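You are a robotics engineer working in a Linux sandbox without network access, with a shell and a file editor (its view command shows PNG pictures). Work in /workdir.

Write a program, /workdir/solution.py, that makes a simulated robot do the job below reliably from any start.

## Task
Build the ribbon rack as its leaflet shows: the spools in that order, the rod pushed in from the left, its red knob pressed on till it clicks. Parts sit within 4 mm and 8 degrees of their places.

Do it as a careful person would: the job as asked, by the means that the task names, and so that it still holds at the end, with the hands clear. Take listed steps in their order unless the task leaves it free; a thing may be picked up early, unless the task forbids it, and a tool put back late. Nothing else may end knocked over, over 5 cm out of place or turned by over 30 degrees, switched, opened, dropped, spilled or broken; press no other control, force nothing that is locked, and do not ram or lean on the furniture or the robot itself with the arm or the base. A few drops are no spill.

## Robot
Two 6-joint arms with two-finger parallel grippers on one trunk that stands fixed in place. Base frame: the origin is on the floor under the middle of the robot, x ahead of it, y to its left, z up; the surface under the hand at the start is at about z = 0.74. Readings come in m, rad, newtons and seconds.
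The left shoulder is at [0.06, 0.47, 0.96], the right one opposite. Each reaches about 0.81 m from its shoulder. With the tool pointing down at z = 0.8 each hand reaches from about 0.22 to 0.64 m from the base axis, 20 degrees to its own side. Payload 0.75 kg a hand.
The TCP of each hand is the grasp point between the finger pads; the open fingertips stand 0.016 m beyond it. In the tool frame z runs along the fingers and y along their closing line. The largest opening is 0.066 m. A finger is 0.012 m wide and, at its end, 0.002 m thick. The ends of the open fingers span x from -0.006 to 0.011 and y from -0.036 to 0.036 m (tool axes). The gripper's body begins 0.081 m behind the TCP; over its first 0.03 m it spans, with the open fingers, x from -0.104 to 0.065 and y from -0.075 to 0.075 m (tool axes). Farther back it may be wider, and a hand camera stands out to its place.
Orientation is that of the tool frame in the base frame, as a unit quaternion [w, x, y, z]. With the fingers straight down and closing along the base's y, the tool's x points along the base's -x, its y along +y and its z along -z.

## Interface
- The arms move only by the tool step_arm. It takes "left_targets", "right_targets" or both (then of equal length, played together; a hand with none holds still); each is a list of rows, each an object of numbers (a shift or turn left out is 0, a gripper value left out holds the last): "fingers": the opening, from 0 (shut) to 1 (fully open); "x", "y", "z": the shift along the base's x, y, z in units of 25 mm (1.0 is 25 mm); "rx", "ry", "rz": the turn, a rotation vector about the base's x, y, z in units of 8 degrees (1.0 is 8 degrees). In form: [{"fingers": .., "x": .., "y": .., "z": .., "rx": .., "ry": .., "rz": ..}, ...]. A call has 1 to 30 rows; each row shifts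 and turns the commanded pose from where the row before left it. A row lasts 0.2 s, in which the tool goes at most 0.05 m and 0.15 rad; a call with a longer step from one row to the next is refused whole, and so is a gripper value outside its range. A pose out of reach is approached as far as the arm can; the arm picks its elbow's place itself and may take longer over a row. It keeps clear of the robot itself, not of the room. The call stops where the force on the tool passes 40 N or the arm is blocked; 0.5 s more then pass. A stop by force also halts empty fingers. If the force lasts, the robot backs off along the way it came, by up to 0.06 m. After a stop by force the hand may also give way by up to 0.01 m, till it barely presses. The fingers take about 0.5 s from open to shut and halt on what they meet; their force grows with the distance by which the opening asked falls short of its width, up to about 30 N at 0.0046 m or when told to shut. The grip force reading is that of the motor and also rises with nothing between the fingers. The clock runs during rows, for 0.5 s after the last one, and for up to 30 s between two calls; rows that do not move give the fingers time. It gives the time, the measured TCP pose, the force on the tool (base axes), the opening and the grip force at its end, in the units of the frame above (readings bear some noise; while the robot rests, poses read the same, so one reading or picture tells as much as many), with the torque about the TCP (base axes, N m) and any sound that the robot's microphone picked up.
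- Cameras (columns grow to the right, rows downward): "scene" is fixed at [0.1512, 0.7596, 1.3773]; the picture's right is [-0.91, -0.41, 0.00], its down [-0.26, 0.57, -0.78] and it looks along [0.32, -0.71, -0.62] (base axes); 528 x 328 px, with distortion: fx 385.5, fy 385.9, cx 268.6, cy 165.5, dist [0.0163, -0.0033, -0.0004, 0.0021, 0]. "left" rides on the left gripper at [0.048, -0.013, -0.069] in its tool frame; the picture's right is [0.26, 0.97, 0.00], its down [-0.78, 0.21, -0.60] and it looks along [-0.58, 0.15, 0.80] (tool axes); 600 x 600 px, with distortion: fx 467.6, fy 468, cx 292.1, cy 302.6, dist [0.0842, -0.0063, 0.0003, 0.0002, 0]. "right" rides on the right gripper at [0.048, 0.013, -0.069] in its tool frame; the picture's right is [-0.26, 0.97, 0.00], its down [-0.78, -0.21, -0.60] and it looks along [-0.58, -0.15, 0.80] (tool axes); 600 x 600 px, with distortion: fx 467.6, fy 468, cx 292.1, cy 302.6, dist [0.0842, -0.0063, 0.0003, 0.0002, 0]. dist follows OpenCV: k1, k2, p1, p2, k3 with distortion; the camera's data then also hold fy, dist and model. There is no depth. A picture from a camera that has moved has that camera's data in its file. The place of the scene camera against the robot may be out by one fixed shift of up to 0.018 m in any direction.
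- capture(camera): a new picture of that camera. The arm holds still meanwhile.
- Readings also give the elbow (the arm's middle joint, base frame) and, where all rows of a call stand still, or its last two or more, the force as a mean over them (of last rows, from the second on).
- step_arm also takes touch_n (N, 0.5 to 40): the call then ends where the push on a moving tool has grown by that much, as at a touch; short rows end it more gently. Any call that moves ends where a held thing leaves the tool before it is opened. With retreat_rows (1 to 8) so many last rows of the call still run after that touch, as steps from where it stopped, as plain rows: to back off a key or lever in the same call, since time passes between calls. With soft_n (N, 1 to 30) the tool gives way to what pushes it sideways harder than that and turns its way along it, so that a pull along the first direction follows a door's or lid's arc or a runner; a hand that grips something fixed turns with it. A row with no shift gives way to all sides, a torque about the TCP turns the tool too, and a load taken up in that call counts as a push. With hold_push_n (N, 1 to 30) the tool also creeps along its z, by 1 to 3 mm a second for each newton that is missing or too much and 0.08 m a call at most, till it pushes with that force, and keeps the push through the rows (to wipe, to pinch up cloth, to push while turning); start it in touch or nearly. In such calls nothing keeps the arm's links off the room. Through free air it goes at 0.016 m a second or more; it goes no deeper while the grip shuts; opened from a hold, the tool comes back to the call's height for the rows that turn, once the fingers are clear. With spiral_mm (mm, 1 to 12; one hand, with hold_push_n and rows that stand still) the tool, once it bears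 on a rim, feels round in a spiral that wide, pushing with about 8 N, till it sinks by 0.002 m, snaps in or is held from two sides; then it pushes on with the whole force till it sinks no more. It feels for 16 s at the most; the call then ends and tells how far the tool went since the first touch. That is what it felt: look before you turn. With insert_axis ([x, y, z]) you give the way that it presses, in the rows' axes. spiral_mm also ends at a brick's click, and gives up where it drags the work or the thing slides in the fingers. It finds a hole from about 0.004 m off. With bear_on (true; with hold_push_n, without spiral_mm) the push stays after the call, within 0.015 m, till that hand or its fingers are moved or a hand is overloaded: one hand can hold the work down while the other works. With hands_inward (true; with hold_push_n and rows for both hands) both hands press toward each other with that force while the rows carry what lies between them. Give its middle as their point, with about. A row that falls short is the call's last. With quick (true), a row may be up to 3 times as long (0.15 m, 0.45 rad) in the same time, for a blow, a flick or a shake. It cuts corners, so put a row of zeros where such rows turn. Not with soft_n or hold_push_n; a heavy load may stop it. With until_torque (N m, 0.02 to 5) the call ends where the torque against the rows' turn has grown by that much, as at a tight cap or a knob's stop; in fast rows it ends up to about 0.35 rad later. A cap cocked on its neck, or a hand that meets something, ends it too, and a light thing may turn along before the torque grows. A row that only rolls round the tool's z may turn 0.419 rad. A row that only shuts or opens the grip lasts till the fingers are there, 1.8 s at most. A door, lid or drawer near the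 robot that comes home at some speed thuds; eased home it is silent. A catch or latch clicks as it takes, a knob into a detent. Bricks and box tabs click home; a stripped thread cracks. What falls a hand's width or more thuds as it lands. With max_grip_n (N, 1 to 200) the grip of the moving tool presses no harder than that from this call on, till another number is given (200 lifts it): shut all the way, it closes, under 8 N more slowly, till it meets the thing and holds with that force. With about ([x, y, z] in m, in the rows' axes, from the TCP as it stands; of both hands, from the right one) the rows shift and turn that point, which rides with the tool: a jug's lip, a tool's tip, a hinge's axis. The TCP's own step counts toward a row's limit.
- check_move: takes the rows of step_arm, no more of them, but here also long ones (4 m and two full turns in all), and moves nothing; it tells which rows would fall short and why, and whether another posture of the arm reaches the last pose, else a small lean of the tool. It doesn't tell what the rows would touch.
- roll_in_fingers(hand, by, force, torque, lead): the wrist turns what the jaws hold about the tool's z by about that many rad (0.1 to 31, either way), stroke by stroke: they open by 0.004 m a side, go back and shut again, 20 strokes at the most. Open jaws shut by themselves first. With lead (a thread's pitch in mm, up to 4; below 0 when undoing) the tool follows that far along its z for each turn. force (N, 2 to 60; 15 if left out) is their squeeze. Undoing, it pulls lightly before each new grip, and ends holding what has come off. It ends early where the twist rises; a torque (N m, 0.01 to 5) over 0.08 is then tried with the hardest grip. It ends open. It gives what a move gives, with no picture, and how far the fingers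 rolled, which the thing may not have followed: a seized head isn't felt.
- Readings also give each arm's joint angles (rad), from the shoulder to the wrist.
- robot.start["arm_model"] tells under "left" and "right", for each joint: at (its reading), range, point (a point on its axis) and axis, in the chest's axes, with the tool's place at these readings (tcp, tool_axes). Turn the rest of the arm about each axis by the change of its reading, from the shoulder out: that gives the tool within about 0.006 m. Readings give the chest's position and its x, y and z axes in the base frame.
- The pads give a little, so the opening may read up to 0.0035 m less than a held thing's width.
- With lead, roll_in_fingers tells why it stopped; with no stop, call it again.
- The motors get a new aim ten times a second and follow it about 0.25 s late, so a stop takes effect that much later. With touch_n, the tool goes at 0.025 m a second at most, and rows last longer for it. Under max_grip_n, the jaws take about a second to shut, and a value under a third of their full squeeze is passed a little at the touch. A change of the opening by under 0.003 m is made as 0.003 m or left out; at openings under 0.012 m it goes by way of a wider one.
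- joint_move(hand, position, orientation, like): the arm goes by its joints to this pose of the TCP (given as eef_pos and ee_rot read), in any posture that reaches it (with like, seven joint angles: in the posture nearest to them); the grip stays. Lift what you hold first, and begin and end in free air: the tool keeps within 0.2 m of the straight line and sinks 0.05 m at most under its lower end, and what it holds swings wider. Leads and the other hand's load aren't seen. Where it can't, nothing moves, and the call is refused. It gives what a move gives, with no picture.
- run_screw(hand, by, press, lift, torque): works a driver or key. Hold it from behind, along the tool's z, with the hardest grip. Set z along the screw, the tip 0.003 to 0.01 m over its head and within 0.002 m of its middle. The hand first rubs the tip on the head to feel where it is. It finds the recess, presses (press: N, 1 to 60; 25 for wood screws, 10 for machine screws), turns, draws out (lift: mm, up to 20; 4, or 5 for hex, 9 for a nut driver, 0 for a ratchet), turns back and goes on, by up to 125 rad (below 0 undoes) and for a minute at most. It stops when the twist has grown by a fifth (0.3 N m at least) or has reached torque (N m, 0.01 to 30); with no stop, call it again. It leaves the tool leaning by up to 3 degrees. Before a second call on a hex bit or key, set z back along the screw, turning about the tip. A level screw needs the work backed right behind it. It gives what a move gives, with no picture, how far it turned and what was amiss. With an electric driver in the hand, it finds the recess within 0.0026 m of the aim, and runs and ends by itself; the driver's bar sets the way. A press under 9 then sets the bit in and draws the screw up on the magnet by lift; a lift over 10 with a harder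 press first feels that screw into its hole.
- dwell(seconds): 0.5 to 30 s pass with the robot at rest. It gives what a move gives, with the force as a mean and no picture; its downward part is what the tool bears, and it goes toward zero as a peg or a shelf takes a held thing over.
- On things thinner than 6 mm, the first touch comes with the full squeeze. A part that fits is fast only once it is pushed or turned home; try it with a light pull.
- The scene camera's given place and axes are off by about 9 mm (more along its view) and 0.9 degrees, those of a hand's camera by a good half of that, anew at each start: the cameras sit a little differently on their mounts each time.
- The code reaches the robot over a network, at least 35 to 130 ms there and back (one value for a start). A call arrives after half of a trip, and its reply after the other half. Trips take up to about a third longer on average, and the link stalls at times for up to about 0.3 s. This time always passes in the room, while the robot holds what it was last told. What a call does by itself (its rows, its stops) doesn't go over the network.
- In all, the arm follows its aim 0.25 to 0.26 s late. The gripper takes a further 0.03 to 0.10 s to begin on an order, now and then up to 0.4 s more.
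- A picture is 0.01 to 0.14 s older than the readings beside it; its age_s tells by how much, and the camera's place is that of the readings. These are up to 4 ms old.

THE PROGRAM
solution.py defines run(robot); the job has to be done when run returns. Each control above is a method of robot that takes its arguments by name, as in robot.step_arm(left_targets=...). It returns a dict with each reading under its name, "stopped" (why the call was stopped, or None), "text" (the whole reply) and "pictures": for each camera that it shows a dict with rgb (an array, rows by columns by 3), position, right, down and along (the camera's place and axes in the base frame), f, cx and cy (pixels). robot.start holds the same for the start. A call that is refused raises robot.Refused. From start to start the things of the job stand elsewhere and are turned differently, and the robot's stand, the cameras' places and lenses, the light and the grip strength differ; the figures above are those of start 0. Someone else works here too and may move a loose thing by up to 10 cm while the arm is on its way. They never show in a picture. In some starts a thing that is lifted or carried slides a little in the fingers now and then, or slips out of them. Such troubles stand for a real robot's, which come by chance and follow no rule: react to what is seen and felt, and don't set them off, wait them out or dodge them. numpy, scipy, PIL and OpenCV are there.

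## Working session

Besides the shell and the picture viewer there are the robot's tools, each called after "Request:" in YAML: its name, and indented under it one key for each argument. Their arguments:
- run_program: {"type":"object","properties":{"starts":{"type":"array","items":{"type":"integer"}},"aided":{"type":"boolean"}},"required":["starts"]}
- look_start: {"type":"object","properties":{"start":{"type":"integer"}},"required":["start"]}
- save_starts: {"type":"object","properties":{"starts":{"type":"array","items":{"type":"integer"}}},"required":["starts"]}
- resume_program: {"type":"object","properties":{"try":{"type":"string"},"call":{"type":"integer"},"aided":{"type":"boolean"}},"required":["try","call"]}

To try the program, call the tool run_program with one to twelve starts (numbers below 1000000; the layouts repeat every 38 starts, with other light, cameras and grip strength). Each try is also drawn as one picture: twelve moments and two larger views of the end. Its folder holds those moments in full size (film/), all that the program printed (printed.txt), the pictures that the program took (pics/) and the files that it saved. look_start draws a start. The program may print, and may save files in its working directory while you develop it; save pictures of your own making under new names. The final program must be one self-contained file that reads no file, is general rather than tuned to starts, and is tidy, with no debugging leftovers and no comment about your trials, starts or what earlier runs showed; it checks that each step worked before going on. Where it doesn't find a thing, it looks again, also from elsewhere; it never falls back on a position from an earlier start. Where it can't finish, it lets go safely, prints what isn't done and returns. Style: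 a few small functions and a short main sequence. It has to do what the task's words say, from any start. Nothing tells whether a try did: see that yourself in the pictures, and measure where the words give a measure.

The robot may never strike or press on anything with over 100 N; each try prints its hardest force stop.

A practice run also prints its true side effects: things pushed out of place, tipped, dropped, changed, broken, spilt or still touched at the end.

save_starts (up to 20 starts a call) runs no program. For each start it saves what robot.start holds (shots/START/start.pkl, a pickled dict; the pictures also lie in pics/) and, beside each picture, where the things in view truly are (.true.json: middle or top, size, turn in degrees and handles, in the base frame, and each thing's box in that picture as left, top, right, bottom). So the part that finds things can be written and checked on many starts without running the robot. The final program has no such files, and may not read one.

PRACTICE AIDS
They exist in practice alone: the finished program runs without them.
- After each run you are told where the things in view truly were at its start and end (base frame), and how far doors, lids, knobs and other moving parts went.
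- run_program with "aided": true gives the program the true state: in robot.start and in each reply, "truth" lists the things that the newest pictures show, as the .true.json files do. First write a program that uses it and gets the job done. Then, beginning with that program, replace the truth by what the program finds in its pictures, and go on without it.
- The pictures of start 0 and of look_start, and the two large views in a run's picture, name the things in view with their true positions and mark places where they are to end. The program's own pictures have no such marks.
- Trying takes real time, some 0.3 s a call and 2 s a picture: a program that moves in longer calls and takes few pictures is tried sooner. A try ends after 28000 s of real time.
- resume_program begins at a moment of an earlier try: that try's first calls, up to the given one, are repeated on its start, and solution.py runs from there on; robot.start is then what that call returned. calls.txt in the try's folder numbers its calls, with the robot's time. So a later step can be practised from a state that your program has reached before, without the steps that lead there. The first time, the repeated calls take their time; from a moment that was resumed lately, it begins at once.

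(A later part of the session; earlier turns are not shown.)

Request:
run_program:
  starts: [3058,3059,3060,3061,3062,3063,3064,3065,3066,3067,3068,3069]

```text
start 3058: the program ran to its end; ended at 860 s after 624 calls; force stops 0; side effects: none; picture: runs/035_start3058/film.png
truly, at the start (base frame, m): end plate middle [0.333, -0.24, 0.779], turned -95.0 degrees; end plate middle [0.329, -0.288, 0.779], turned -95.0 degrees; measuring bar middle [0.266, -0.086, 0.749], turned -117.0 degrees; ribbon spool middle [0.455, -0.268, 0.771], turned 173.0 degrees; ribbon spool middle [0.464, -0.197, 0.771], turned 173.0 degrees; ribbon spool middle [0.451, -0.304, 0.771], turned 173.0 degrees; ribbon spool middle [0.46, -0.233, 0.771], turned 173.0 degrees; ribbon rod middle [0.282, 0.198, 0.748], turned 80.0 degrees; rod knob middle [0.406, 0.155, 0.751], turned 133.0 degrees; slotted holder middle [0.35, -0.266, 0.75], turned -95.0 degrees; card reel holder middle [0.458, -0.25, 0.751], turned -97.0 degrees; ribbon rack base middle [0.443, -0.005, 0.762], turned -90.0 degrees; spool pin middle [0.335, 0.39, 0.781], turned 0.0 degrees
truly, at the end (base frame, m): end plate middle [0.436, 0.081, 0.779], turned -89.0 degrees; end plate middle [0.44, -0.089, 0.779], turned -89.0 degrees; measuring bar middle [0.404, -0.005, 0.776], turned -89.0 degrees; ribbon spool middle [0.455, 0.051, 0.791], turned 1.0 degrees; ribbon spool middle [0.456, 0.015, 0.791], turned 1.0 degrees; ribbon spool middle [0.457, -0.021, 0.791], turned 1.0 degrees; ribbon spool middle [0.457, -0.057, 0.791], turned 1.0 degrees; ribbon rod middle [0.456, -0.001, 0.791], turned -179.0 degrees; rod knob middle [0.458, -0.106, 0.791], turned 1.0 degrees; slotted holder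 middle [0.348, -0.267, 0.75], turned -96.0 degrees; spool pin middle [0.335, 0.39, 0.781], turned 0.0 degrees; card reel holder middle [0.458, -0.253, 0.751], turned -97.0 degrees; spool pin middle [0.335, 0.43, 0.781], turned 0.0 degrees; cone holder middle [0.445, 0.385, 0.76], turned 0.0 degrees; pin holder middle [0.335, 0.43, 0.751], turned -90.0 degrees; ribbon rack base middle [0.444, -0.004, 0.762], turned -89.0 degrees
The rack is built.

start 3059: the program ran to its end; ended at 925 s after 643 calls; force stops 0; side effects: none; picture: runs/035_start3059/film.png
truly, at the start (base frame, m): end plate middle [0.273, -0.23, 0.779], turned -64.0 degrees; end plate middle [0.293, -0.274, 0.779], turned -64.0 degrees; measuring bar middle [0.244, -0.025, 0.749], turned 126.0 degrees; ribbon spool middle [0.442, -0.252, 0.771], turned 161.0 degrees; ribbon spool middle [0.466, -0.184, 0.771], turned 161.0 degrees; ribbon spool middle [0.43, -0.285, 0.771], turned 161.0 degrees; ribbon spool middle [0.454, -0.218, 0.771], turned 161.0 degrees; ribbon rod middle [0.221, 0.218, 0.748], turned 96.0 degrees; rod knob middle [0.293, 0.15, 0.751], turned 125.0 degrees; ribbon rack base middle [0.393, -0.005, 0.762], turned -90.0 degrees; slotted holder middle [0.3, -0.244, 0.75], turned -64.0 degrees; card reel holder middle [0.448, -0.235, 0.751], turned -109.0 degrees; ribbon rack leaflet middle [0.661, -0.044, 0.873], turned -77.0 degrees; spool pin middle [0.285, 0.39, 0.781], turned 0.0 degrees; cone holder middle [0.395, 0.385, 0.76], turned 0.0 degrees; spool pin middle [0.285, 0.43, 0.781], turned 0.0 degrees
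truly, at the end (base frame, m): end plate middle [0.387, -0.09, 0.779], turned -90.0 degrees; end plate middle [0.387, 0.08, 0.779], turned -90.0 degrees; measuring bar middle [0.353, -0.005, 0.776], turned 90.0 degrees; ribbon spool middle [0.405, 0.048, 0.791], turned 0.0 degrees; ribbon spool middle [0.405, 0.012, 0.791], turned 0.0 degrees; ribbon spool middle [0.406, -0.024, 0.791], turned 0.0 degrees; ribbon spool middle [0.405, -0.06, 0.791], turned 0.0 degrees; ribbon rod middle [0.406, -0.001, 0.791], turned -180.0 degrees; rod knob middle [0.405, -0.106, 0.791], turned 180.0 degrees; slotted holder middle [0.299, -0.245, 0.75], turned -65.0 degrees; spool pin middle [0.285, 0.39, 0.781], turned 0.0 degrees; card reel holder middle [0.445, -0.238, 0.751], turned -109.0 degrees; cone holder middle [0.395, 0.385, 0.76], turned 0.0 degrees; spool pin middle [0.285, 0.43, 0.781], turned 0.0 degrees; ribbon rack base middle [0.394, -0.005, 0.762], turned -90.0 degrees; pin holder middle [0.285, 0.43, 0.751], turned -90.0 degrees
The rack is built.

start 3060: the program ran to its end; ended at 855 s after 607 calls; force stops 0; side effects: none; picture: runs/035_start3060/film.png
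truly, at the start (base frame, m): end plate middle [0.377, -0.25, 0.779], turned -101.0 degrees; end plate middle [0.368, -0.297, 0.779], turned -101.0 degrees; measuring bar middle [0.351, -0.075, 0.749], turned -104.0 degrees; ribbon spool middle [0.579, -0.32, 0.771], turned -159.0 degrees; ribbon spool middle [0.553, -0.253, 0.771], turned -159.0 degrees; ribbon spool middle [0.592, -0.354, 0.771], turned -159.0 degrees; ribbon spool middle [0.566, -0.287, 0.771], turned -159.0 degrees; ribbon rod middle [0.309, 0.179, 0.748], turned 104.0 degrees; rod knob middle [0.484, 0.119, 0.751], turned -172.0 degrees; ribbon rack base middle [0.493, -0.055, 0.762], turned -90.0 degrees; slotted holder middle [0.391, -0.277, 0.75], turned -101.0 degrees; card reel holder middle [0.573, -0.304, 0.751], turned -69.0 degrees; cone holder middle [0.495, 0.335, 0.76], turned 0.0 degrees
truly, at the end (base frame, m): end plate middle [0.487, 0.03, 0.779], turned -90.0 degrees; end plate middle [0.487, -0.14, 0.779], turned -90.0 degrees; measuring bar middle [0.454, -0.055, 0.776], turned -90.0 degrees; ribbon spool middle [0.506, 0.0, 0.791], turned 0.0 degrees; ribbon spool middle [0.506, -0.037, 0.791], turned 0.0 degrees; ribbon spool middle [0.506, -0.072, 0.791], turned 0.0 degrees; ribbon spool middle [0.506, -0.108, 0.791], turned 0.0 degrees; ribbon rod middle [0.506, -0.052, 0.791], turned 180.0 degrees; rod knob middle [0.506, -0.157, 0.791], turned 180.0 degrees; slotted holder middle [0.388, -0.279, 0.75], turned -101.0 degrees; ribbon rack base middle [0.494, -0.055, 0.762], turned -90.0 degrees; cone holder middle [0.49, 0.415, 0.76], turned 0.0 degrees; card reel holder middle [0.573, -0.304, 0.751], turned -69.0 degrees; cone holder middle [0.57, 0.385, 0.76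], turned 0.0 degrees
The rack is built.

start 3061: the program ran to its end; ended at 968 s after 682 calls; force stops 0; side effects: none; picture: runs/035_start3061/film.png
truly, at the start (base frame, m): end plate middle [0.308, -0.193, 0.779], turned -104.0 degrees; end plate middle [0.296, -0.239, 0.779], turned -104.0 degrees; measuring bar middle [0.27, 0.006, 0.749], turned 59.0 degrees; ribbon spool middle [0.449, -0.21, 0.771], turned 164.0 degrees; ribbon spool middle [0.469, -0.141, 0.771], turned 164.0 degrees; ribbon spool middle [0.44, -0.245, 0.771], turned 164.0 degrees; ribbon spool middle [0.459, -0.175, 0.771], turned 164.0 degrees; ribbon rod middle [0.3, 0.222, 0.748], turned 94.0 degrees; rod knob middle [0.372, 0.188, 0.751], turned 146.0 degrees; ribbon rack base middle [0.443, 0.045, 0.762], turned -90.0 degrees; slotted holder middle [0.32, -0.22, 0.75], turned -104.0 degrees; card reel holder middle [0.454, -0.193, 0.751], turned -106.0 degrees
truly, at the end (base frame, m): end plate middle [0.438, 0.132, 0.779], turned -89.0 degrees; end plate middle [0.44, -0.038, 0.779], turned -89.0 degrees; measuring bar middle [0.405, 0.047, 0.776], turned 91.0 degrees; ribbon spool middle [0.457, 0.101, 0.791], turned 1.0 degrees; ribbon spool middle [0.457, 0.065, 0.791], turned -179.0 degrees; ribbon spool middle [0.457, 0.03, 0.791], turned 1.0 degrees; ribbon spool middle [0.458, -0.007, 0.791], turned 1.0 degrees; ribbon rod middle [0.457, 0.051, 0.791], turned 1.0 degrees; rod knob middle [0.459, -0.054, 0.791], turned 1.0 degrees; slotted holder middle [0.32, -0.224, 0.75], turned -104.0 degrees; card reel holder middle [0.451, -0.199, 0.751], turned -106.0 degrees; ribbon rack base middle [0.445, 0.047, 0.762], turned -89.0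 degrees; pin holder middle [0.335, 0.48, 0.751], turned -90.0 degrees; spool pin middle [0.335, 0.52, 0.781], turned 0.0 degrees; ribbon rack leaflet middle [0.695, -0.054, 0.873], turned -83.0 degrees
Trouble: the knob is not where it was expected
The rack is built.

start 3062: the program ran to its end; ended at 938 s after 672 calls; force stops 0; side effects: none; picture: runs/035_start3062/film.png
truly, at the start (base frame, m): end plate middle [0.29, -0.311, 0.779], turned -91.0 degrees; end plate middle [0.289, -0.359, 0.779], turned -91.0 degrees; measuring bar middle [0.314, -0.091, 0.749], turned -82.0 degrees; ribbon spool middle [0.6, -0.262, 0.771], turned 161.0 degrees; ribbon spool middle [0.624, -0.194, 0.771], turned 161.0 degrees; ribbon spool middle [0.589, -0.296, 0.771], turned 161.0 degrees; ribbon spool middle [0.612, -0.228, 0.771], turned 161.0 degrees; ribbon rod middle [0.254, 0.162, 0.748], turned 86.0 degrees; rod knob middle [0.447, 0.135, 0.751], turned 162.0 degrees; ribbon rack base middle [0.443, -0.055, 0.762], turned -90.0 degrees; slotted holder middle [0.308, -0.335, 0.75], turned -91.0 degrees; spool pin middle [0.335, 0.34, 0.781], turned 0.0 degrees; ribbon rack leaflet middle [0.707, 0.087, 0.873], turned -101.0 degrees; cone holder middle [0.445, 0.335, 0.76], turned 0.0 degrees; card reel holder middle [0.606, -0.245, 0.751], turned -109.0 degrees; pin holder middle [0.335, 0.38, 0.751], turned -90.0 degrees
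truly, at the end (base frame, m): end plate middle [0.437, -0.14, 0.779], turned -90.0 degrees; end plate middle [0.437, 0.03, 0.779], turned -90.0 degrees; measuring bar middle [0.404, -0.055, 0.776], turned -90.0 degrees; ribbon spool middle [0.456, -0.001, 0.791], turned 0.0 degrees; ribbon spool middle [0.456, -0.037, 0.791], turned 180.0 degrees; ribbon spool middle [0.455, -0.073, 0.791], turned 0.0 degrees; ribbon spool middle [0.455, -0.109, 0.791], turned 0.0 degrees; ribbon rod middle [0.456, -0.052, 0.791], turned 180.0 degrees; rod knob middle [0.455, -0.157, 0.791], turned 179.0 degrees; spool pin middle [0.335, 0.34, 0.781], turned 0.0 degrees; slotted holder middle [0.308, -0.337, 0.75], turned -91.0 degrees; pin holder middle [0.335, 0.38, 0.751], turned -90.0 degrees; cone holder middle [0.445, 0.335, 0.76], turned 0.0 degrees; ribbon rack base middle [0.444, -0.055, 0.762], turned -90.0 degrees; cone holder middle [0.52, 0.385, 0.76], turned 0.0 degrees; card reel holder middle [0.604, -0.248, 0.751], turned -109.0 degrees
The measuring bar was not seen in its place.
The rack is built.

start 3063: the program ran to its end; ended at 896 s after 604 calls; force stops 0; side effects: none; picture: runs/035_start3063/film.png
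truly, at the start (base frame, m): end plate middle [0.352, -0.259, 0.779], turned -76.0 degrees; end plate middle [0.364, -0.306, 0.779], turned -76.0 degrees; measuring bar middle [0.297, -0.111, 0.749], turned -58.0 degrees; ribbon spool middle [0.47, -0.25, 0.771], turned -179.0 degrees; ribbon spool middle [0.469, -0.178, 0.771], turned -179.0 degrees; ribbon spool middle [0.47, -0.286, 0.771], turned -179.0 degrees; ribbon spool middle [0.469, -0.214, 0.771], turned -179.0 degrees; ribbon rod middle [0.277, 0.178, 0.748], turned 70.0 degrees; rod knob middle [0.356, 0.009, 0.751], turned 152.0 degrees; ribbon rack base middle [0.443, -0.005, 0.762], turned -90.0 degrees; slotted holder middle [0.376, -0.278, 0.75], turned -76.0 degrees; card reel holder middle [0.469, -0.232, 0.751], turned -89.0 degrees; ribbon rack leaflet middle [0.659, 0.085, 0.873], turned -88.0 degrees; cone holder middle [0.445, 0.385, 0.76], turned 0.0 degrees
truly, at the end (base frame, m): end plate middle [0.436, -0.089, 0.779], turned -90.0 degrees; end plate middle [0.437, 0.081, 0.779], turned -90.0 degrees; measuring bar middle [0.403, -0.004, 0.776], turned -90.0 degrees; ribbon spool middle [0.455, 0.05, 0.791], turned 0.0 degrees; ribbon spool middle [0.455, 0.013, 0.791], turned 0.0 degrees; ribbon spool middle [0.455, -0.022, 0.791], turned 0.0 degrees; ribbon spool middle [0.455, -0.058, 0.791], turned 0.0 degrees; ribbon rod middle [0.455, -0.001, 0.791], turned 0.0 degrees; rod knob middle [0.454, -0.106, 0.791], turned 179.0 degrees; slotted holder middle [0.372, -0.28, 0.75], turned -76.0 degrees; card reel holder middle [0.469, -0.237, 0.751], turned -90.0 degrees; pin holder middle [0.335, 0.43, 0.751], turned -90.0 degrees; ribbon rack base middle [0.443, -0.004, 0.762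], turned -90.0 degrees; cone holder middle [0.44, 0.465, 0.76], turned 0.0 degrees; cone holder middle [0.52, 0.435, 0.76], turned 0.0 degrees; ribbon rack leaflet middle [0.659, 0.085, 0.873], turned -88.0 degrees
Trouble: the knob is not where it was expected
The rack is built.

start 3064: the program ran to its end; ended at 915 s after 681 calls; force stops 0; side effects: none; picture: runs/035_start3064/film.png
truly, at the start (base frame, m): end plate middle [0.411, -0.249, 0.779], turned -102.0 degrees; end plate middle [0.401, -0.296, 0.779], turned -102.0 degrees; measuring bar middle [0.322, -0.056, 0.749], turned -60.0 degrees; ribbon spool middle [0.532, -0.24, 0.771], turned -172.0 degrees; ribbon spool middle [0.522, -0.169, 0.771], turned -172.0 degrees; ribbon spool middle [0.537, -0.276, 0.771], turned -172.0 degrees; ribbon spool middle [0.527, -0.205, 0.771], turned -172.0 degrees; ribbon rod middle [0.332, 0.21, 0.748], turned 79.0 degrees; rod knob middle [0.459, 0.193, 0.751], turned -176.0 degrees; slotted holder middle [0.424, -0.276, 0.75], turned -102.0 degrees; card reel holder middle [0.53, -0.222, 0.751], turned -82.0 degrees; ribbon rack base middle [0.493, -0.005, 0.762], turned -90.0 degrees; ribbon rack leaflet middle [0.735, -0.048, 0.873], turned -88.0 degrees; spool pin middle [0.385, 0.39, 0.781], turned 0.0 degrees
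truly, at the end (base frame, m): end plate middle [0.485, 0.081, 0.779], turned -89.0 degrees; end plate middle [0.488, -0.089, 0.779], turned -89.0 degrees; measuring bar middle [0.453, -0.005, 0.776], turned -89.0 degrees; ribbon spool middle [0.504, 0.05, 0.791], turned 1.0 degrees; ribbon spool middle [0.504, 0.015, 0.791], turned 1.0 degrees; ribbon spool middle [0.505, -0.022, 0.791], turned 1.0 degrees; ribbon spool middle [0.506, -0.059, 0.791], turned 1.0 degrees; ribbon rod middle [0.505, -0.001, 0.791], turned -179.0 degrees; rod knob middle [0.506, -0.106, 0.791], turned 1.0 degrees; slotted holder middle [0.424, -0.277, 0.75], turned -101.0 degrees; spool pin middle [0.385, 0.39, 0.781], turned 0.0 degrees; card reel holder middle [0.529, -0.224, 0.751], turned -82.0 degrees; pin holder middle [0.385, 0.43, 0.751], turned -90.0 degrees; cone holder middle [0.495, 0.385, 0.76], turned 0.0 degrees; ribbon rack base middle [0.493, -0.004, 0.762], turned -89.0 degrees; cone holder middle [0.57, 0.435, 0.76], turned 0.0 degrees
Trouble: the measuring bar is not where it was expected
The rack is built.

start 3065: the program ran to its end; ended at 1018 s after 670 calls; force stops 0; side effects: none; picture: runs/035_start3065/film.png
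truly, at the start (base frame, m): end plate middle [0.305, 0.014, 0.779], turned -114.0 degrees; end plate middle [0.285, -0.03, 0.779], turned -114.0 degrees; measuring bar middle [0.245, 0.226, 0.749], turned -97.0 degrees; ribbon spool middle [0.434, -0.099, 0.771], turned -169.0 degrees; ribbon spool middle [0.42, -0.028, 0.771], turned -169.0 degrees; ribbon spool middle [0.44, -0.134, 0.771], turned -169.0 degrees; ribbon spool middle [0.427, -0.064, 0.771], turned -169.0 degrees; ribbon rod middle [0.292, 0.34, 0.748], turned 89.0 degrees; rod knob middle [0.292, 0.169, 0.751], turned 173.0 degrees; slotted holder middle [0.312, -0.016, 0.75], turned -114.0 degrees; card reel holder middle [0.43, -0.081, 0.751], turned -79.0 degrees; ribbon rack base middle [0.443, 0.145, 0.762], turned -90.0 degrees; ribbon rack leaflet middle [0.673, 0.068, 0.873], turned -86.0 degrees; spool pin middle [0.335, 0.54, 0.781], turned 0.0 degrees
truly, at the end (base frame, m): end plate middle [0.432, 0.226, 0.779], turned -88.0 degrees; end plate middle [0.439, 0.057, 0.779], turned -88.0 degrees; measuring bar middle [0.402, 0.14, 0.776], turned -88.0 degrees; ribbon spool middle [0.452, 0.196, 0.791], turned -178.0 degrees; ribbon spool middle [0.453, 0.16, 0.791], turned -178.0 degrees; ribbon spool middle [0.455, 0.125, 0.791], turned 1.0 degrees; ribbon spool middle [0.457, 0.089, 0.791], turned 2.0 degrees; ribbon rod middle [0.454, 0.145, 0.791], turned -178.0 degrees; rod knob middle [0.458, 0.04, 0.791], turned 3.0 degrees; ribbon rack base middle [0.442, 0.142, 0.762], turned -88.0 degrees; card reel holder middle [0.431, -0.085, 0.751], turned -79.0 degrees; slotted holder middle [0.312, -0.011, 0.75], turned -114.0 degrees; spool pin middle [0.335, 0.54, 0.781],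 turned 0.0 degrees; ribbon rack leaflet middle [0.673, 0.068, 0.873], turned -86.0 degrees; pin holder middle [0.335, 0.58, 0.751], turned -90.0 degrees
The rack is built.

start 3066: the program ran to its end; ended at 1375 s after 740 calls; force stops 0; side effects: none; picture: runs/035_start3066/film.png
truly, at the start (base frame, m): end plate middle [0.43, -0.095, 0.779], turned -114.0 degrees; end plate middle [0.41, -0.139, 0.779], turned -114.0 degrees; measuring bar middle [0.321, 0.003, 0.749], turned -86.0 degrees; ribbon spool middle [0.595, -0.167, 0.771], turned -179.0 degrees; ribbon spool middle [0.594, -0.095, 0.771], turned -179.0 degrees; ribbon spool middle [0.595, -0.203, 0.771], turned -179.0 degrees; ribbon spool middle [0.594, -0.131, 0.771], turned -179.0 degrees; ribbon rod middle [0.321, 0.273, 0.748], turned 98.0 degrees; rod knob middle [0.4, 0.182, 0.751], turned 174.0 degrees; ribbon rack base middle [0.493, 0.095, 0.762], turned -90.0 degrees; slotted holder middle [0.437, -0.125, 0.75], turned -114.0 degrees; spool pin middle [0.385, 0.49, 0.781], turned 0.0 degrees
truly, at the end (base frame, m): end plate middle [0.487, 0.01, 0.779], turned -90.0 degrees; end plate middle [0.402, -0.221, 0.745], turned -32.0 degrees; measuring bar middle [0.448, -0.075, 0.772], turned -94.0 degrees; ribbon spool middle [0.506, 0.148, 0.791], turned 0.0 degrees; ribbon spool middle [0.505, 0.112, 0.791], turned 0.0 degrees; ribbon spool middle [0.505, 0.077, 0.791], turned 0.0 degrees; ribbon spool middle [0.505, 0.04, 0.791], turned -1.0 degrees; ribbon rod middle [0.321, 0.273, 0.748], turned 98.0 degrees; rod knob middle [0.4, 0.182, 0.751], turned 174.0 degrees; slotted holder middle [0.436, -0.14, 0.75], turned -113.0 degrees; ribbon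 rack base middle [0.493, 0.095, 0.762], turned -90.0 degrees; spool pin middle [0.385, 0.49, 0.781], turned 0.0 degrees; card reel holder middle [0.595, -0.15, 0.751], turned -90.0 degrees; cone holder middle [0.495, 0.485, 0.76], turned 0.0 degrees; pin holder middle [0.385, 0.53, 0.751], turned -90.0 degrees
Trouble: the left arm stopped: stopped in row 7 (left hand): the held thing left the tool; the commanded pose is now the measured one
The measuring bar was not seen in its place.
Trouble: the measuring bar is not where it was expected
The right end plate was not seen in its place.
Trouble: the measuring bar was not found
The left end plate was not seen in its place.
Trouble: no hand can get at the left end plate
Trouble: no hand can get at the left end plate
Trouble: no hand can get at the left end plate
Trouble: no hand can get at the left end plate
Trouble: no hand can get at the left end plate
Not seen in place: left end plate, measuring bar, rod, knob

start 3067: the program ran to its end; ended at 991 s after 671 calls; force stops 0; side effects: none; picture: runs/035_start3067/film.png
truly, at the start (base frame, m): end plate middle [0.298, -0.089, 0.779], turned -87.0 degrees; end plate middle [0.3, -0.137, 0.779], turned -87.0 degrees; measuring bar middle [0.292, 0.099, 0.749], turned -133.0 degrees; ribbon spool middle [0.445, -0.098, 0.771], turned 163.0 degrees; ribbon spool middle [0.466, -0.029, 0.771], turned 163.0 degrees; ribbon spool middle [0.434, -0.132, 0.771], turned 163.0 degrees; ribbon spool middle [0.455, -0.063, 0.771], turned 163.0 degrees; ribbon rod middle [0.238, 0.351, 0.748], turned 87.0 degrees; rod knob middle [0.294, 0.277, 0.751], turned 136.0 degrees; slotted holder middle [0.317, -0.112, 0.75], turned -87.0 degrees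; card reel holder middle [0.45, -0.08, 0.751], turned -107.0 degrees; ribbon rack base middle [0.443, 0.145, 0.762], turned -90.0 degrees; ribbon rack leaflet middle [0.691, 0.187, 0.873], turned -103.0 degrees; spool pin middle [0.335, 0.54, 0.781], turned 0.0 degrees
truly, at the end (base frame, m): end plate middle [0.436, 0.06, 0.779], turned -89.0 degrees; end plate middle [0.435, 0.23, 0.779], turned -90.0 degrees; measuring bar middle [0.402, 0.144, 0.776], turned -90.0 degrees; ribbon spool middle [0.454, 0.198, 0.791], turned 0.0 degrees; ribbon spool middle [0.454, 0.162, 0.791], turned -180.0 degrees; ribbon spool middle [0.454, 0.127, 0.791], turned 0.0 degrees; ribbon spool middle [0.454, 0.092, 0.791], turned -180.0 degrees; ribbon rod middle [0.454, 0.148, 0.791], turned -180.0 degrees; rod knob middle [0.455, 0.043, 0.791], turned 1.0 degrees; slotted holder middle [0.317, -0.114, 0.75], turned -88.0 degrees; ribbon rack base middle [0.442, 0.145, 0.762], turned -90.0 degrees; card reel holder middle [0.449, -0.081, 0.751], turned -107.0 degrees; spool pin middle [0.335, 0.54, 0.781], turned 0.0 degrees; ribbon rack leaflet middle [0.691, 0.187, 0.873], turned -103.0 degrees; cone holder middle [0.445, 0.535, 0.76], turned 0.0 degrees; spool pin middle [0.335, 0.58, 0.781], turned 0.0 degrees
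The rack is built.

start 3068: the program ran to its end; ended at 1628 s after 1029 calls; force stops 0; side effects: none; picture: runs/035_start3068/film.png
truly, at the start (base frame, m): end plate middle [0.3, -0.096, 0.779], turned -83.0 degrees; end plate middle [0.306, -0.144, 0.779], turned -83.0 degrees; measuring bar middle [0.218, 0.047, 0.749], turned -102.0 degrees; ribbon spool middle [0.539, -0.153, 0.771], turned -150.0 degrees; ribbon spool middle [0.503, -0.091, 0.771], turned -150.0 degrees; ribbon spool middle [0.557, -0.184, 0.771], turned -150.0 degrees; ribbon spool middle [0.521, -0.122, 0.771], turned -150.0 degrees; ribbon rod middle [0.233, 0.324, 0.748], turned 104.0 degrees; rod knob middle [0.298, 0.252, 0.751], turned 154.0 degrees; slotted holder middle [0.321, -0.118, 0.75], turned -83.0 degrees; card reel holder middle [0.53, -0.137, 0.751], turned -60.0 degrees; ribbon rack base middle [0.393, 0.095, 0.762], turned -90.0 degrees
truly, at the end (base frame, m): end plate middle [0.425, 0.135, 0.779], turned -108.0 degrees; end plate middle [0.373, -0.027, 0.779], turned -108.0 degrees; measuring bar middle [0.368, 0.065, 0.781], turned 72.0 degrees; ribbon spool middle [0.433, 0.1, 0.791], turned -18.0 degrees; ribbon spool middle [0.423, 0.066, 0.791], turned -18.0 degrees; ribbon spool middle [0.411, 0.031, 0.791], turned -18.0 degrees; ribbon spool middle [0.401, -0.003, 0.791], turned -18.0 degrees; ribbon rod middle [0.418, 0.051, 0.791], turned 162.0 degrees; rod knob middle [0.386, -0.049, 0.791], turned -18.0 degrees; slotted holder middle [0.32, -0.121, 0.75], turned -83.0 degrees; ribbon rack base middle [0.405, 0.052, 0.762], turned -108.0 degrees; card reel holder middle [0.53, -0.136, 0.751], turned -60.0 degrees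; spool pin middle [0.285, 0.49, 0.781], turned 0.0 degrees; ribbon rack leaflet middle [0.647, 0.185, 0.873], turned -99.0 degrees; cone holder middle [0.395, 0.485, 0.76], turned 0.0 degrees; spool pin middle [0.285, 0.53, 0.781], turned 0.0 degrees
Trouble: the left arm stopped: stopped in row 7 (left hand): the held thing left the tool; the commanded pose is now the measured one
Trouble: the measuring bar is not where it was expected
The measuring bar was not seen in its place.
The measuring bar was not seen in its place.
The measuring bar was not seen in its place.
The measuring bar was not seen in its place.
Not seen in place: measuring bar

start 3069: the program ran to its end; ended at 988 s after 689 calls; force stops 0; side effects: none; picture: runs/035_start3069/film.png
truly, at the start (base frame, m): end plate middle [0.291, -0.181, 0.779], turned -76.0 degrees; end plate middle [0.303, -0.228, 0.779], turned -76.0 degrees; measuring bar middle [0.285, -0.028, 0.749], turned -127.0 degrees; ribbon spool middle [0.531, -0.213, 0.771], turned -163.0 degrees; ribbon spool middle [0.51, -0.145, 0.771], turned -163.0 degrees; ribbon spool middle [0.542, -0.248, 0.771], turned -163.0 degrees; ribbon spool middle [0.521, -0.179, 0.771], turned -163.0 degrees; ribbon rod middle [0.274, 0.271, 0.748], turned 99.0 degrees; rod knob middle [0.359, 0.233, 0.751], turned 140.0 degrees; slotted holder middle [0.315, -0.2, 0.75], turned -76.0 degrees; card reel holder middle [0.526, -0.196, 0.751], turned -73.0 degrees; ribbon rack base middle [0.443, 0.045, 0.762], turned -90.0 degrees
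truly, at the end (base frame, m): end plate middle [0.438, -0.041, 0.779], turned -90.0 degrees; end plate middle [0.439, 0.129, 0.779], turned -90.0 degrees; measuring bar middle [0.405, 0.044, 0.776], turned -90.0 degrees; ribbon spool middle [0.457, 0.098, 0.791], turned 0.0 degrees; ribbon spool middle [0.457, 0.062, 0.791], turned 0.0 degrees; ribbon spool middle [0.456, 0.026, 0.791], turned 0.0 degrees; ribbon spool middle [0.456, -0.009, 0.791], turned 0.0 degrees; ribbon rod middle [0.457, 0.047, 0.791], turned 180.0 degrees; slotted holder middle [0.315, -0.204, 0.75], turned -76.0 degrees; ribbon rack base middle [0.444, 0.045, 0.762], turned -90.0 degrees; spool pin middle [0.335, 0.44, 0.781], turned 0.0 degrees; card reel holder middle [0.523, -0.198, 0.751], turned -72.0 degrees; cone holder middle [0.445, 0.435, 0.76], turned 0.0 degrees; pin holder middle [0.335, 0.48, 0.751], turned -90.0 degrees; cone holder middle [0.52, 0.485, 0.76], turned 0.0 degrees
The rack is built.
```

View /workdir/runs/035_start3066/film.png

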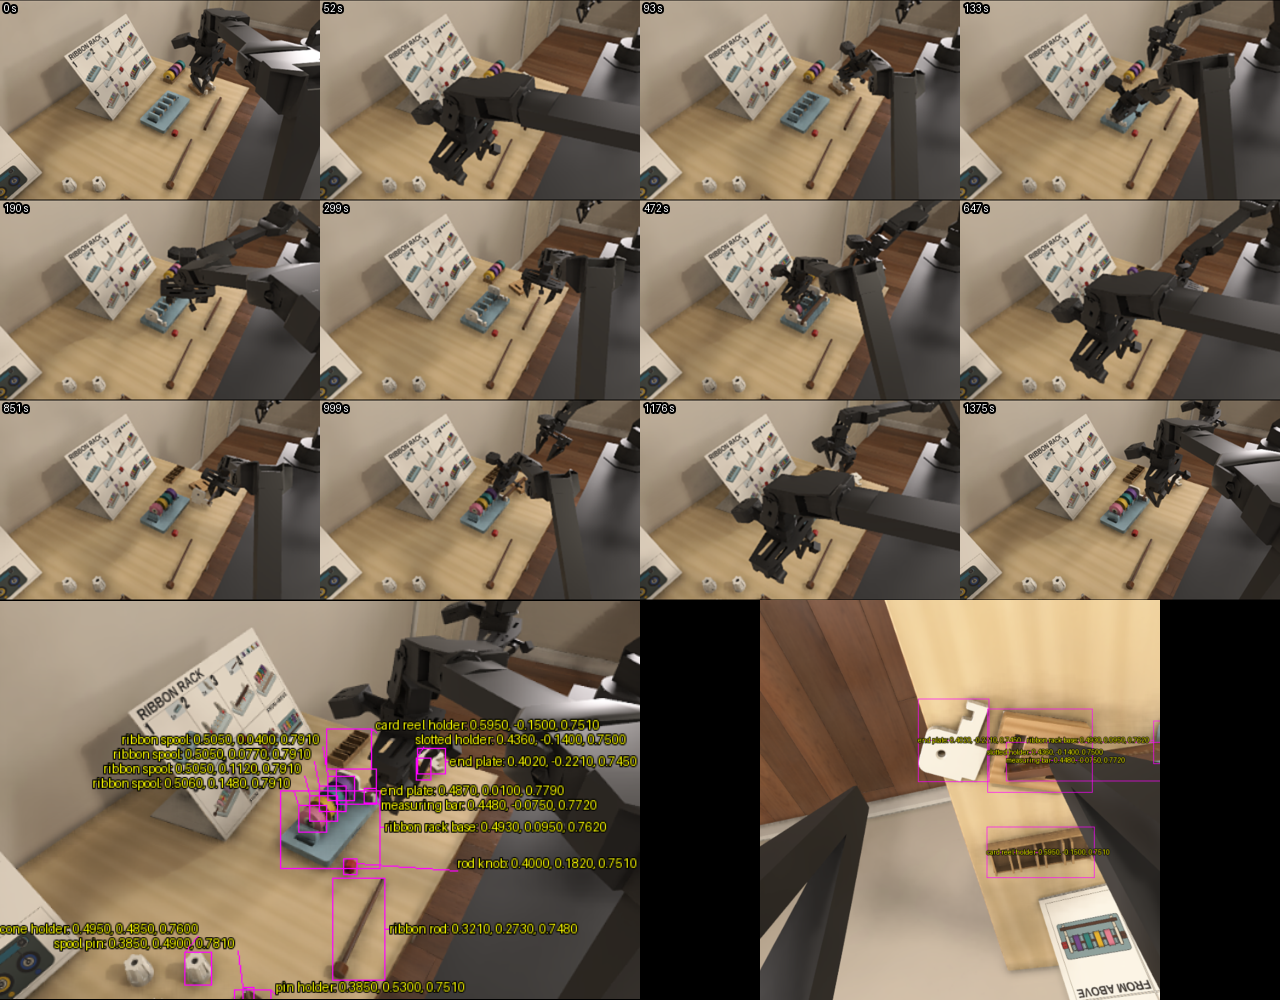

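```bash
cd /workdir; ls runs/035_start3066; grep -n "left the tool" runs/035_start3066/calls.txt runs/035_start3068/calls.txt | cut -c1-250; head -5 runs/035_start3066/calls.txt | cut -c1-200; ls runs/035_start3066/pics | wc -l
```

```text
calls.txt
film
film.png
pics
printed.txt
solution.py
1 0.1 s capture
2 8.1 s capture
3 12.4 s step_arm
4 14.8 s step_arm
5 15.0 s capture
330
```

```bash
cd /workdir; ls runs/035_start3066/pics/*.png | xargs -n1 basename | sed 's/.png//; s/_left/l/; s/_right/r/' | tr '\n' ' '; echo; grep -v -E "capture|step_arm$" runs/035_start3066/calls.txt | head; cat tmp/replay.py | head -60
```

```text
000l 000r 000_scene 001l 002r 007l 010l 013l 016l 021r 024r 027r 029r 034l 036l 059r 060l 063r 064l 084r 085l 091l 095r 097r 100r 120l 121r 123l 124r 145l 146r 152l 155l 158l 160l 186l 188l 190l 193l 195l 219r 220l 223r 224l 239r 240l 246r 247l 252l 255r 258r 260r 280r 287r 291l 293l 315r 316l 318r 319l 334r 335l 341l 344r 346r 348r 366r 374r 377l 379l 402r 403l 405r 406l 425r 426l 431l 434r 437r 439r 458r 466r 469l 471l 491r 492l 494r 495l 513r 514l 519l 523r 525r 527r 546l 547r 550l 551r 565l 566r 571l 572r 575l 577l 581r 584l 586l 588l 608l 615l 618l 620l 622l 625r 628l 631l 633l 635l 638l 640l 658r 659l 661r 662l 680r 681l 687l 690l 692l 695r 698l 702r 705l 707l 709l 711l 713l 717r 720l 723r 726l 729l 731l 733l 737r 740l 742l 744l 746l 748l 752r 755r 758l 761r 764r 767l 770r 773r 777l 780r 783r 786l 789r 792r 795l 
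"""replay.py RUN [solution]: runs the program on the recorded replies, in /workdir/tmp/rp"""
import sys,pickle,cv2,os,glob,importlib.util,numpy as np
class Refused(Exception): pass
class End(BaseException): pass
def dec(r):
    r=dict(r); r['pictures']={c:{**p,'rgb':cv2.imdecode(p['rgb'],1)} for c,p in r.get('pictures',{}).items()}; return r
class R:
    Refused=Refused
    def __init__(s,L): s.L=L; s.i=0; s.start=dec(L[0][2])
    def __getattr__(s,name):
        def call(**kw):
            if name=='capture':
                j=s.i+1
                while j<len(s.L) and s.L[j][0]!='capture': j+=1
                if j>=len(s.L): raise End()
                if s.L[j][1]!=kw: print('CAMERA MISMATCH at',j); raise End()
                s.i=j; return dec(s.L[j][2])
            if s.i+1>=len(s.L): raise End()
            if s.L[s.i+1][0]=='capture':
                j=s.i
                while s.L[j][0]=='capture': j-=1
                return dec(s.L[j][2])
            s.i+=1; return dec(s.L[s.i][2])
        return call
def load(path='/workdir/solution.py'):
    spec=importlib.util.spec_from_file_location('sol',path); m=importlib.util.module_from_spec(spec); spec.loader.exec_module(m); return m
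if __name__=='__main__':
    L=pickle.load(open(sys.argv[1]+'/log.pkl','rb'))
    m=load(*map(os.path.abspath,sys.argv[2:3]))
    os.makedirs('/workdir/tmp/rp',exist_ok=True); os.chdir('/workdir/tmp/rp')
    for f in glob.glob('ov_*'): os.remove(f)
    try: m.run(R(L))
    except End: print('end of log')
```

```bash
cd /workdir/tmp; cat > pp.py <<'EOF'
"""pp.py RUN "[numbers]" cols scale [crop]: the program's own pictures"""
import sys, glob, cv2, numpy as np
run=sys.argv[1]; calls=eval(sys.argv[2]); cols=int(sys.argv[3]); sc=float(sys.argv[4])
x0,y0,w,h=eval(sys.argv[5]) if len(sys.argv)>5 else (0,0,600,600)
ims=[]
for c in calls:
    f=glob.glob(f'../runs/{run}/pics/{c:03d}_*.png')[0]
    im=cv2.imread(f)[::-1,::-1]
    im=np.clip(im*(225/np.percentile(im,97)),0,255).astype(np.uint8)
    im=cv2.resize(im[y0:y0+h,x0:x0+w],None,fx=sc,fy=sc,interpolation=cv2.INTER_AREA if sc<1 else cv2.INTER_CUBIC)
    cv2.putText(im,f.split('/')[-1][:-4],(4,18),0,0.6,(0,0,255),2); ims.append(im)
while len(ims)%cols: ims.append(ims[0]*0)
cv2.imwrite('a.png',np.vstack([np.hstack(ims[i:i+cols]) for i in range(0,len(ims),cols)]))
EOF
python3 pp.py 035_start3066 "[155,160,186,190,195,219,223,239,246,252,571,577,581,584,588,608,615,618,620,622]" 5 0.5
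```

```text
(no output)
```

View /workdir/tmp/a.png

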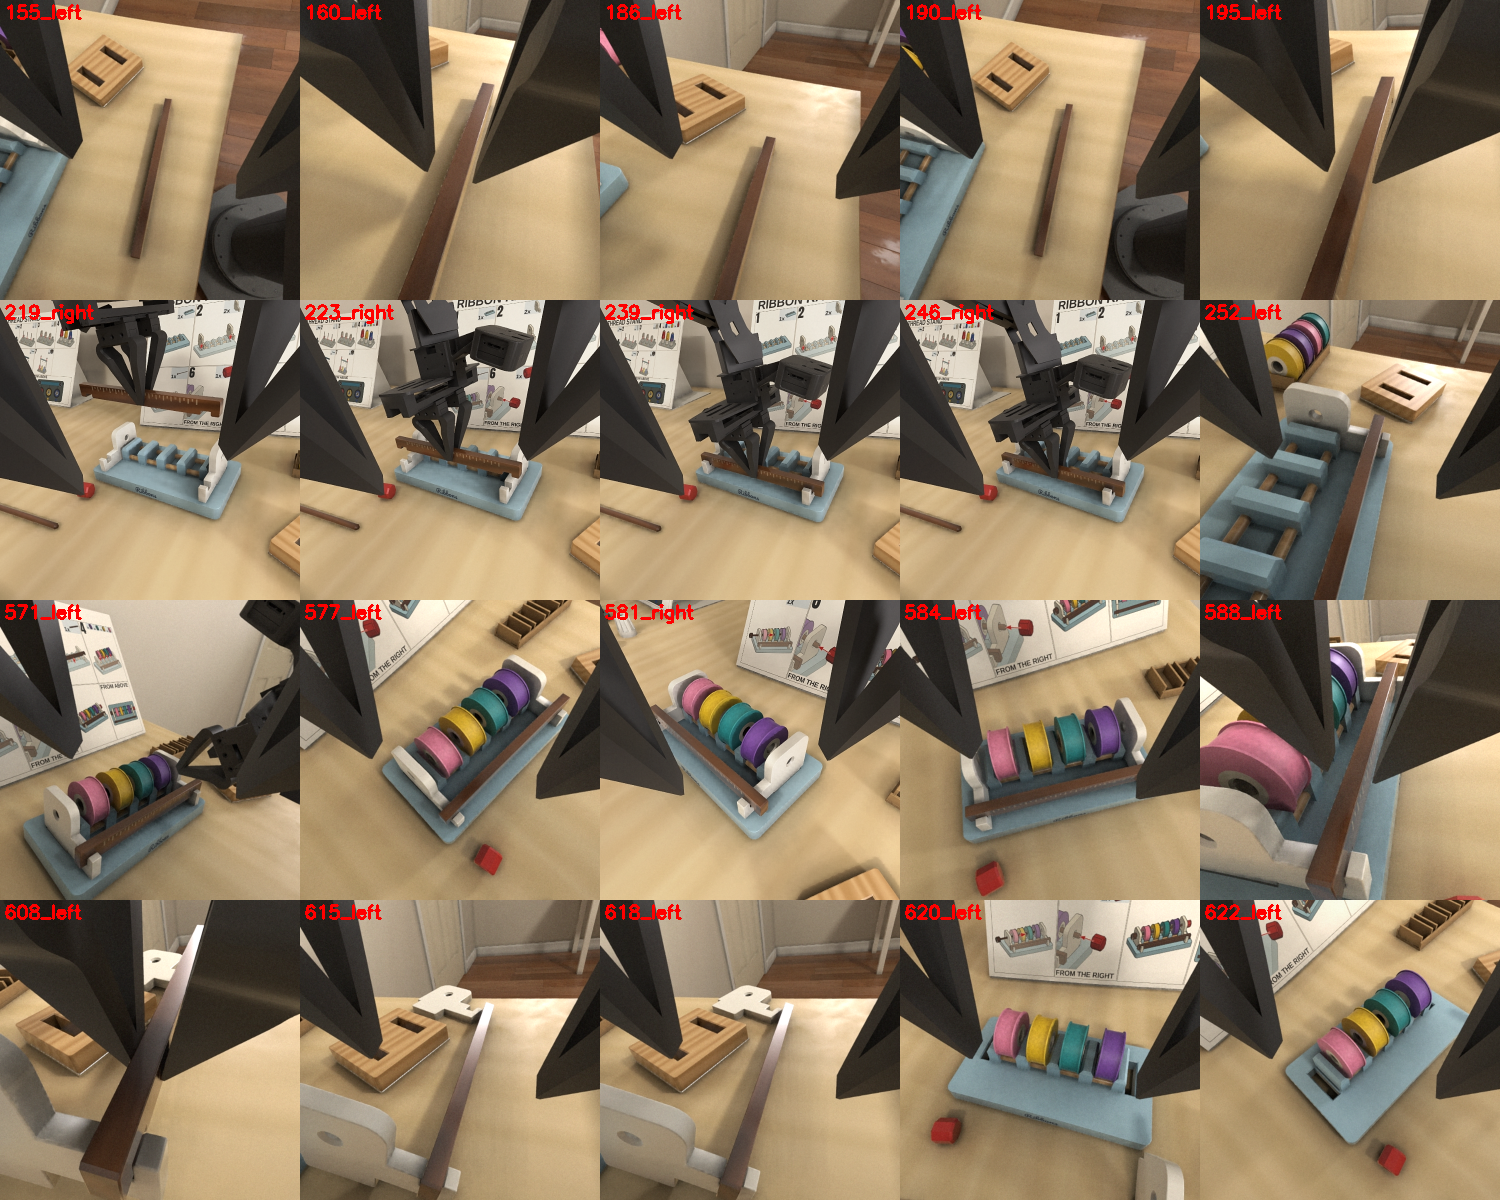

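```bash
cd /workdir/tmp; python3 pp.py 035_start3066 "[223,239,246]" 3 1.7 "(170,250,300,190)"; cp a.png b.png; python3 pp.py 035_start3066 "[252,581,588]" 3 0.85; python3 -c "
import cv2,numpy as np
a=cv2.imread('a.png');b=cv2.imread('b.png');cv2.imwrite('a.png',np.vstack([b[:,:1530],a[:,:1530]]))"; ls ../runs/035_start3068/pics/*.png | xargs -n1 basename | sed 's/.png//; s/_left/l/; s/_right/r/' | tr '\n' ' '
```

```text
000l 000r 000_scene 001l 002r 007l 010l 013l 016l 021r 024r 027r 030r 032r 035r 056r 064r 068l 071l 095r 096l 098r 099l 1000l 1003r 1005r 1025l 1026r 1029l 1031l 1049r 1076l 1077r 1080l 1082l 1085r 1087r 117r 118l 123l 127r 129r 132r 156l 157r 159l 160r 176l 177r 182l 186l 190l 192l 211l 219l 221l 223l 249l 251l 254l 256l 263l 265l 268l 270l 273l 275l 277l 298l 306l 308l 310l 330r 331l 333r 334l 348r 349l 354r 355l 360l 363r 365r 368r 387r 395r 398l 400l 419r 420l 422r 423l 439r 440l 445l 446r 451l 453l 456r 460l 462l 464l 482r 483l 485r 486l 504r 505l 510r 511l 516l 519r 521r 524r 543r 550r 554l 556l 575r 576l 578r 579l 596r 597l 602l 605r 607r 609r 629l 630r 632l 633r 652l 653r 658l 661r 663r 666r 687l 688r 690l 691r 708l 709r 715l 716r 719l 721l 724r 727l 729l 731l 751r 752l 755r 760r 761l 763r 764l 778r 779l 784r 785l 790l 794l 796l 798l 817l 824l 827l 829l 849r 850l 852r 853l 855r 856l 869r 870l 872r 873l 875r 876l 879r 880l 882r 883l 889l 890r 892l 893r 898l 899r 903l 905l 908r 910r 913l 915l 932r 933l 936r 937l 952r 953l 958r 959l 964l 967l 969l 971l 973l 993l 
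```

View /workdir/tmp/a.png

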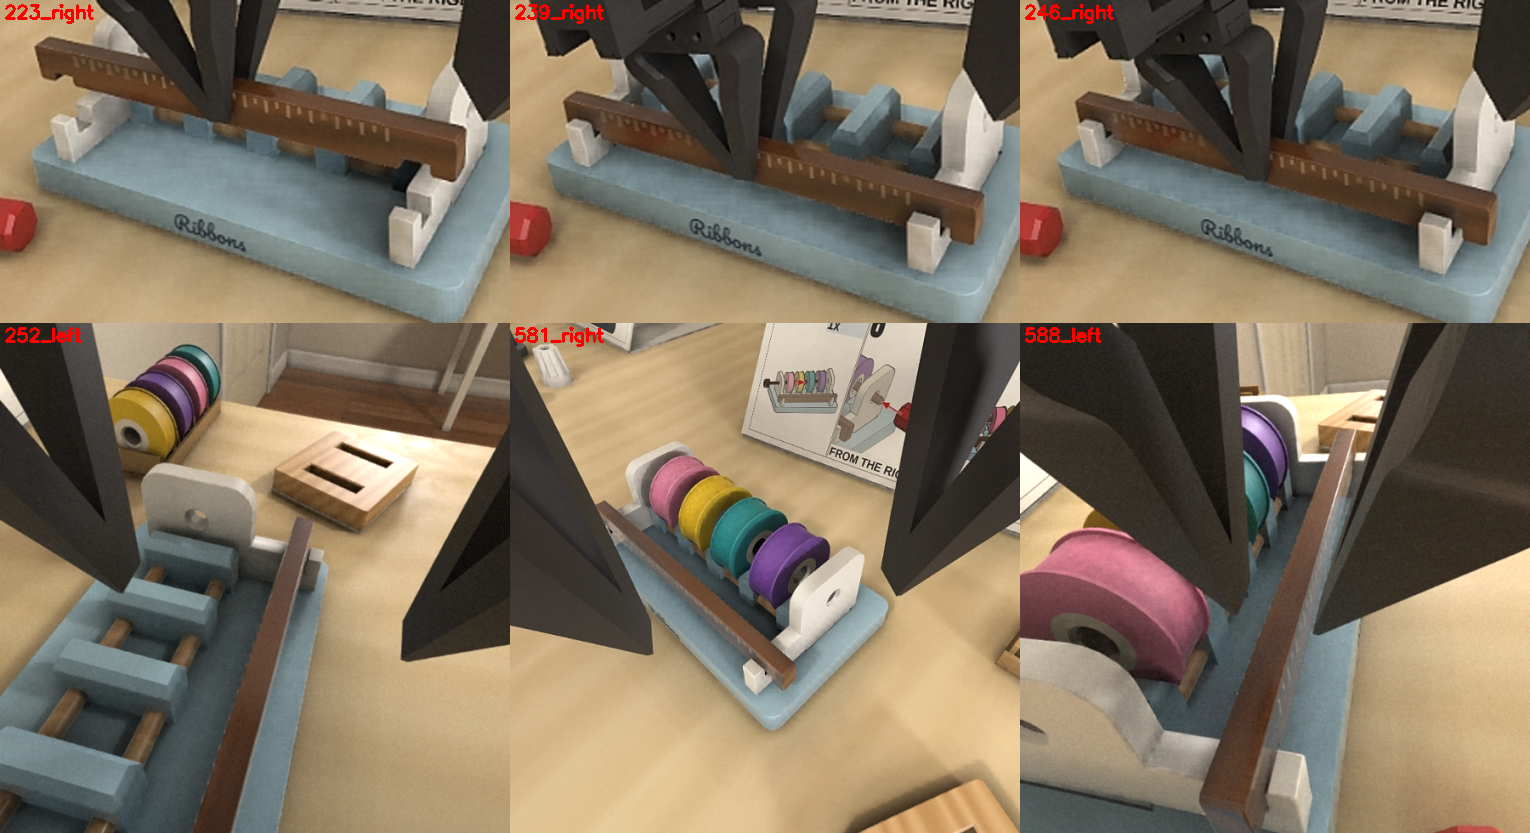

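```bash
cd /workdir/tmp; python3 pp.py 035_start3068 "[186,192,211,221,249,256,263,270,277,298,310,330,348,354,360,363]" 4 0.62
```

```text
(no output)
```

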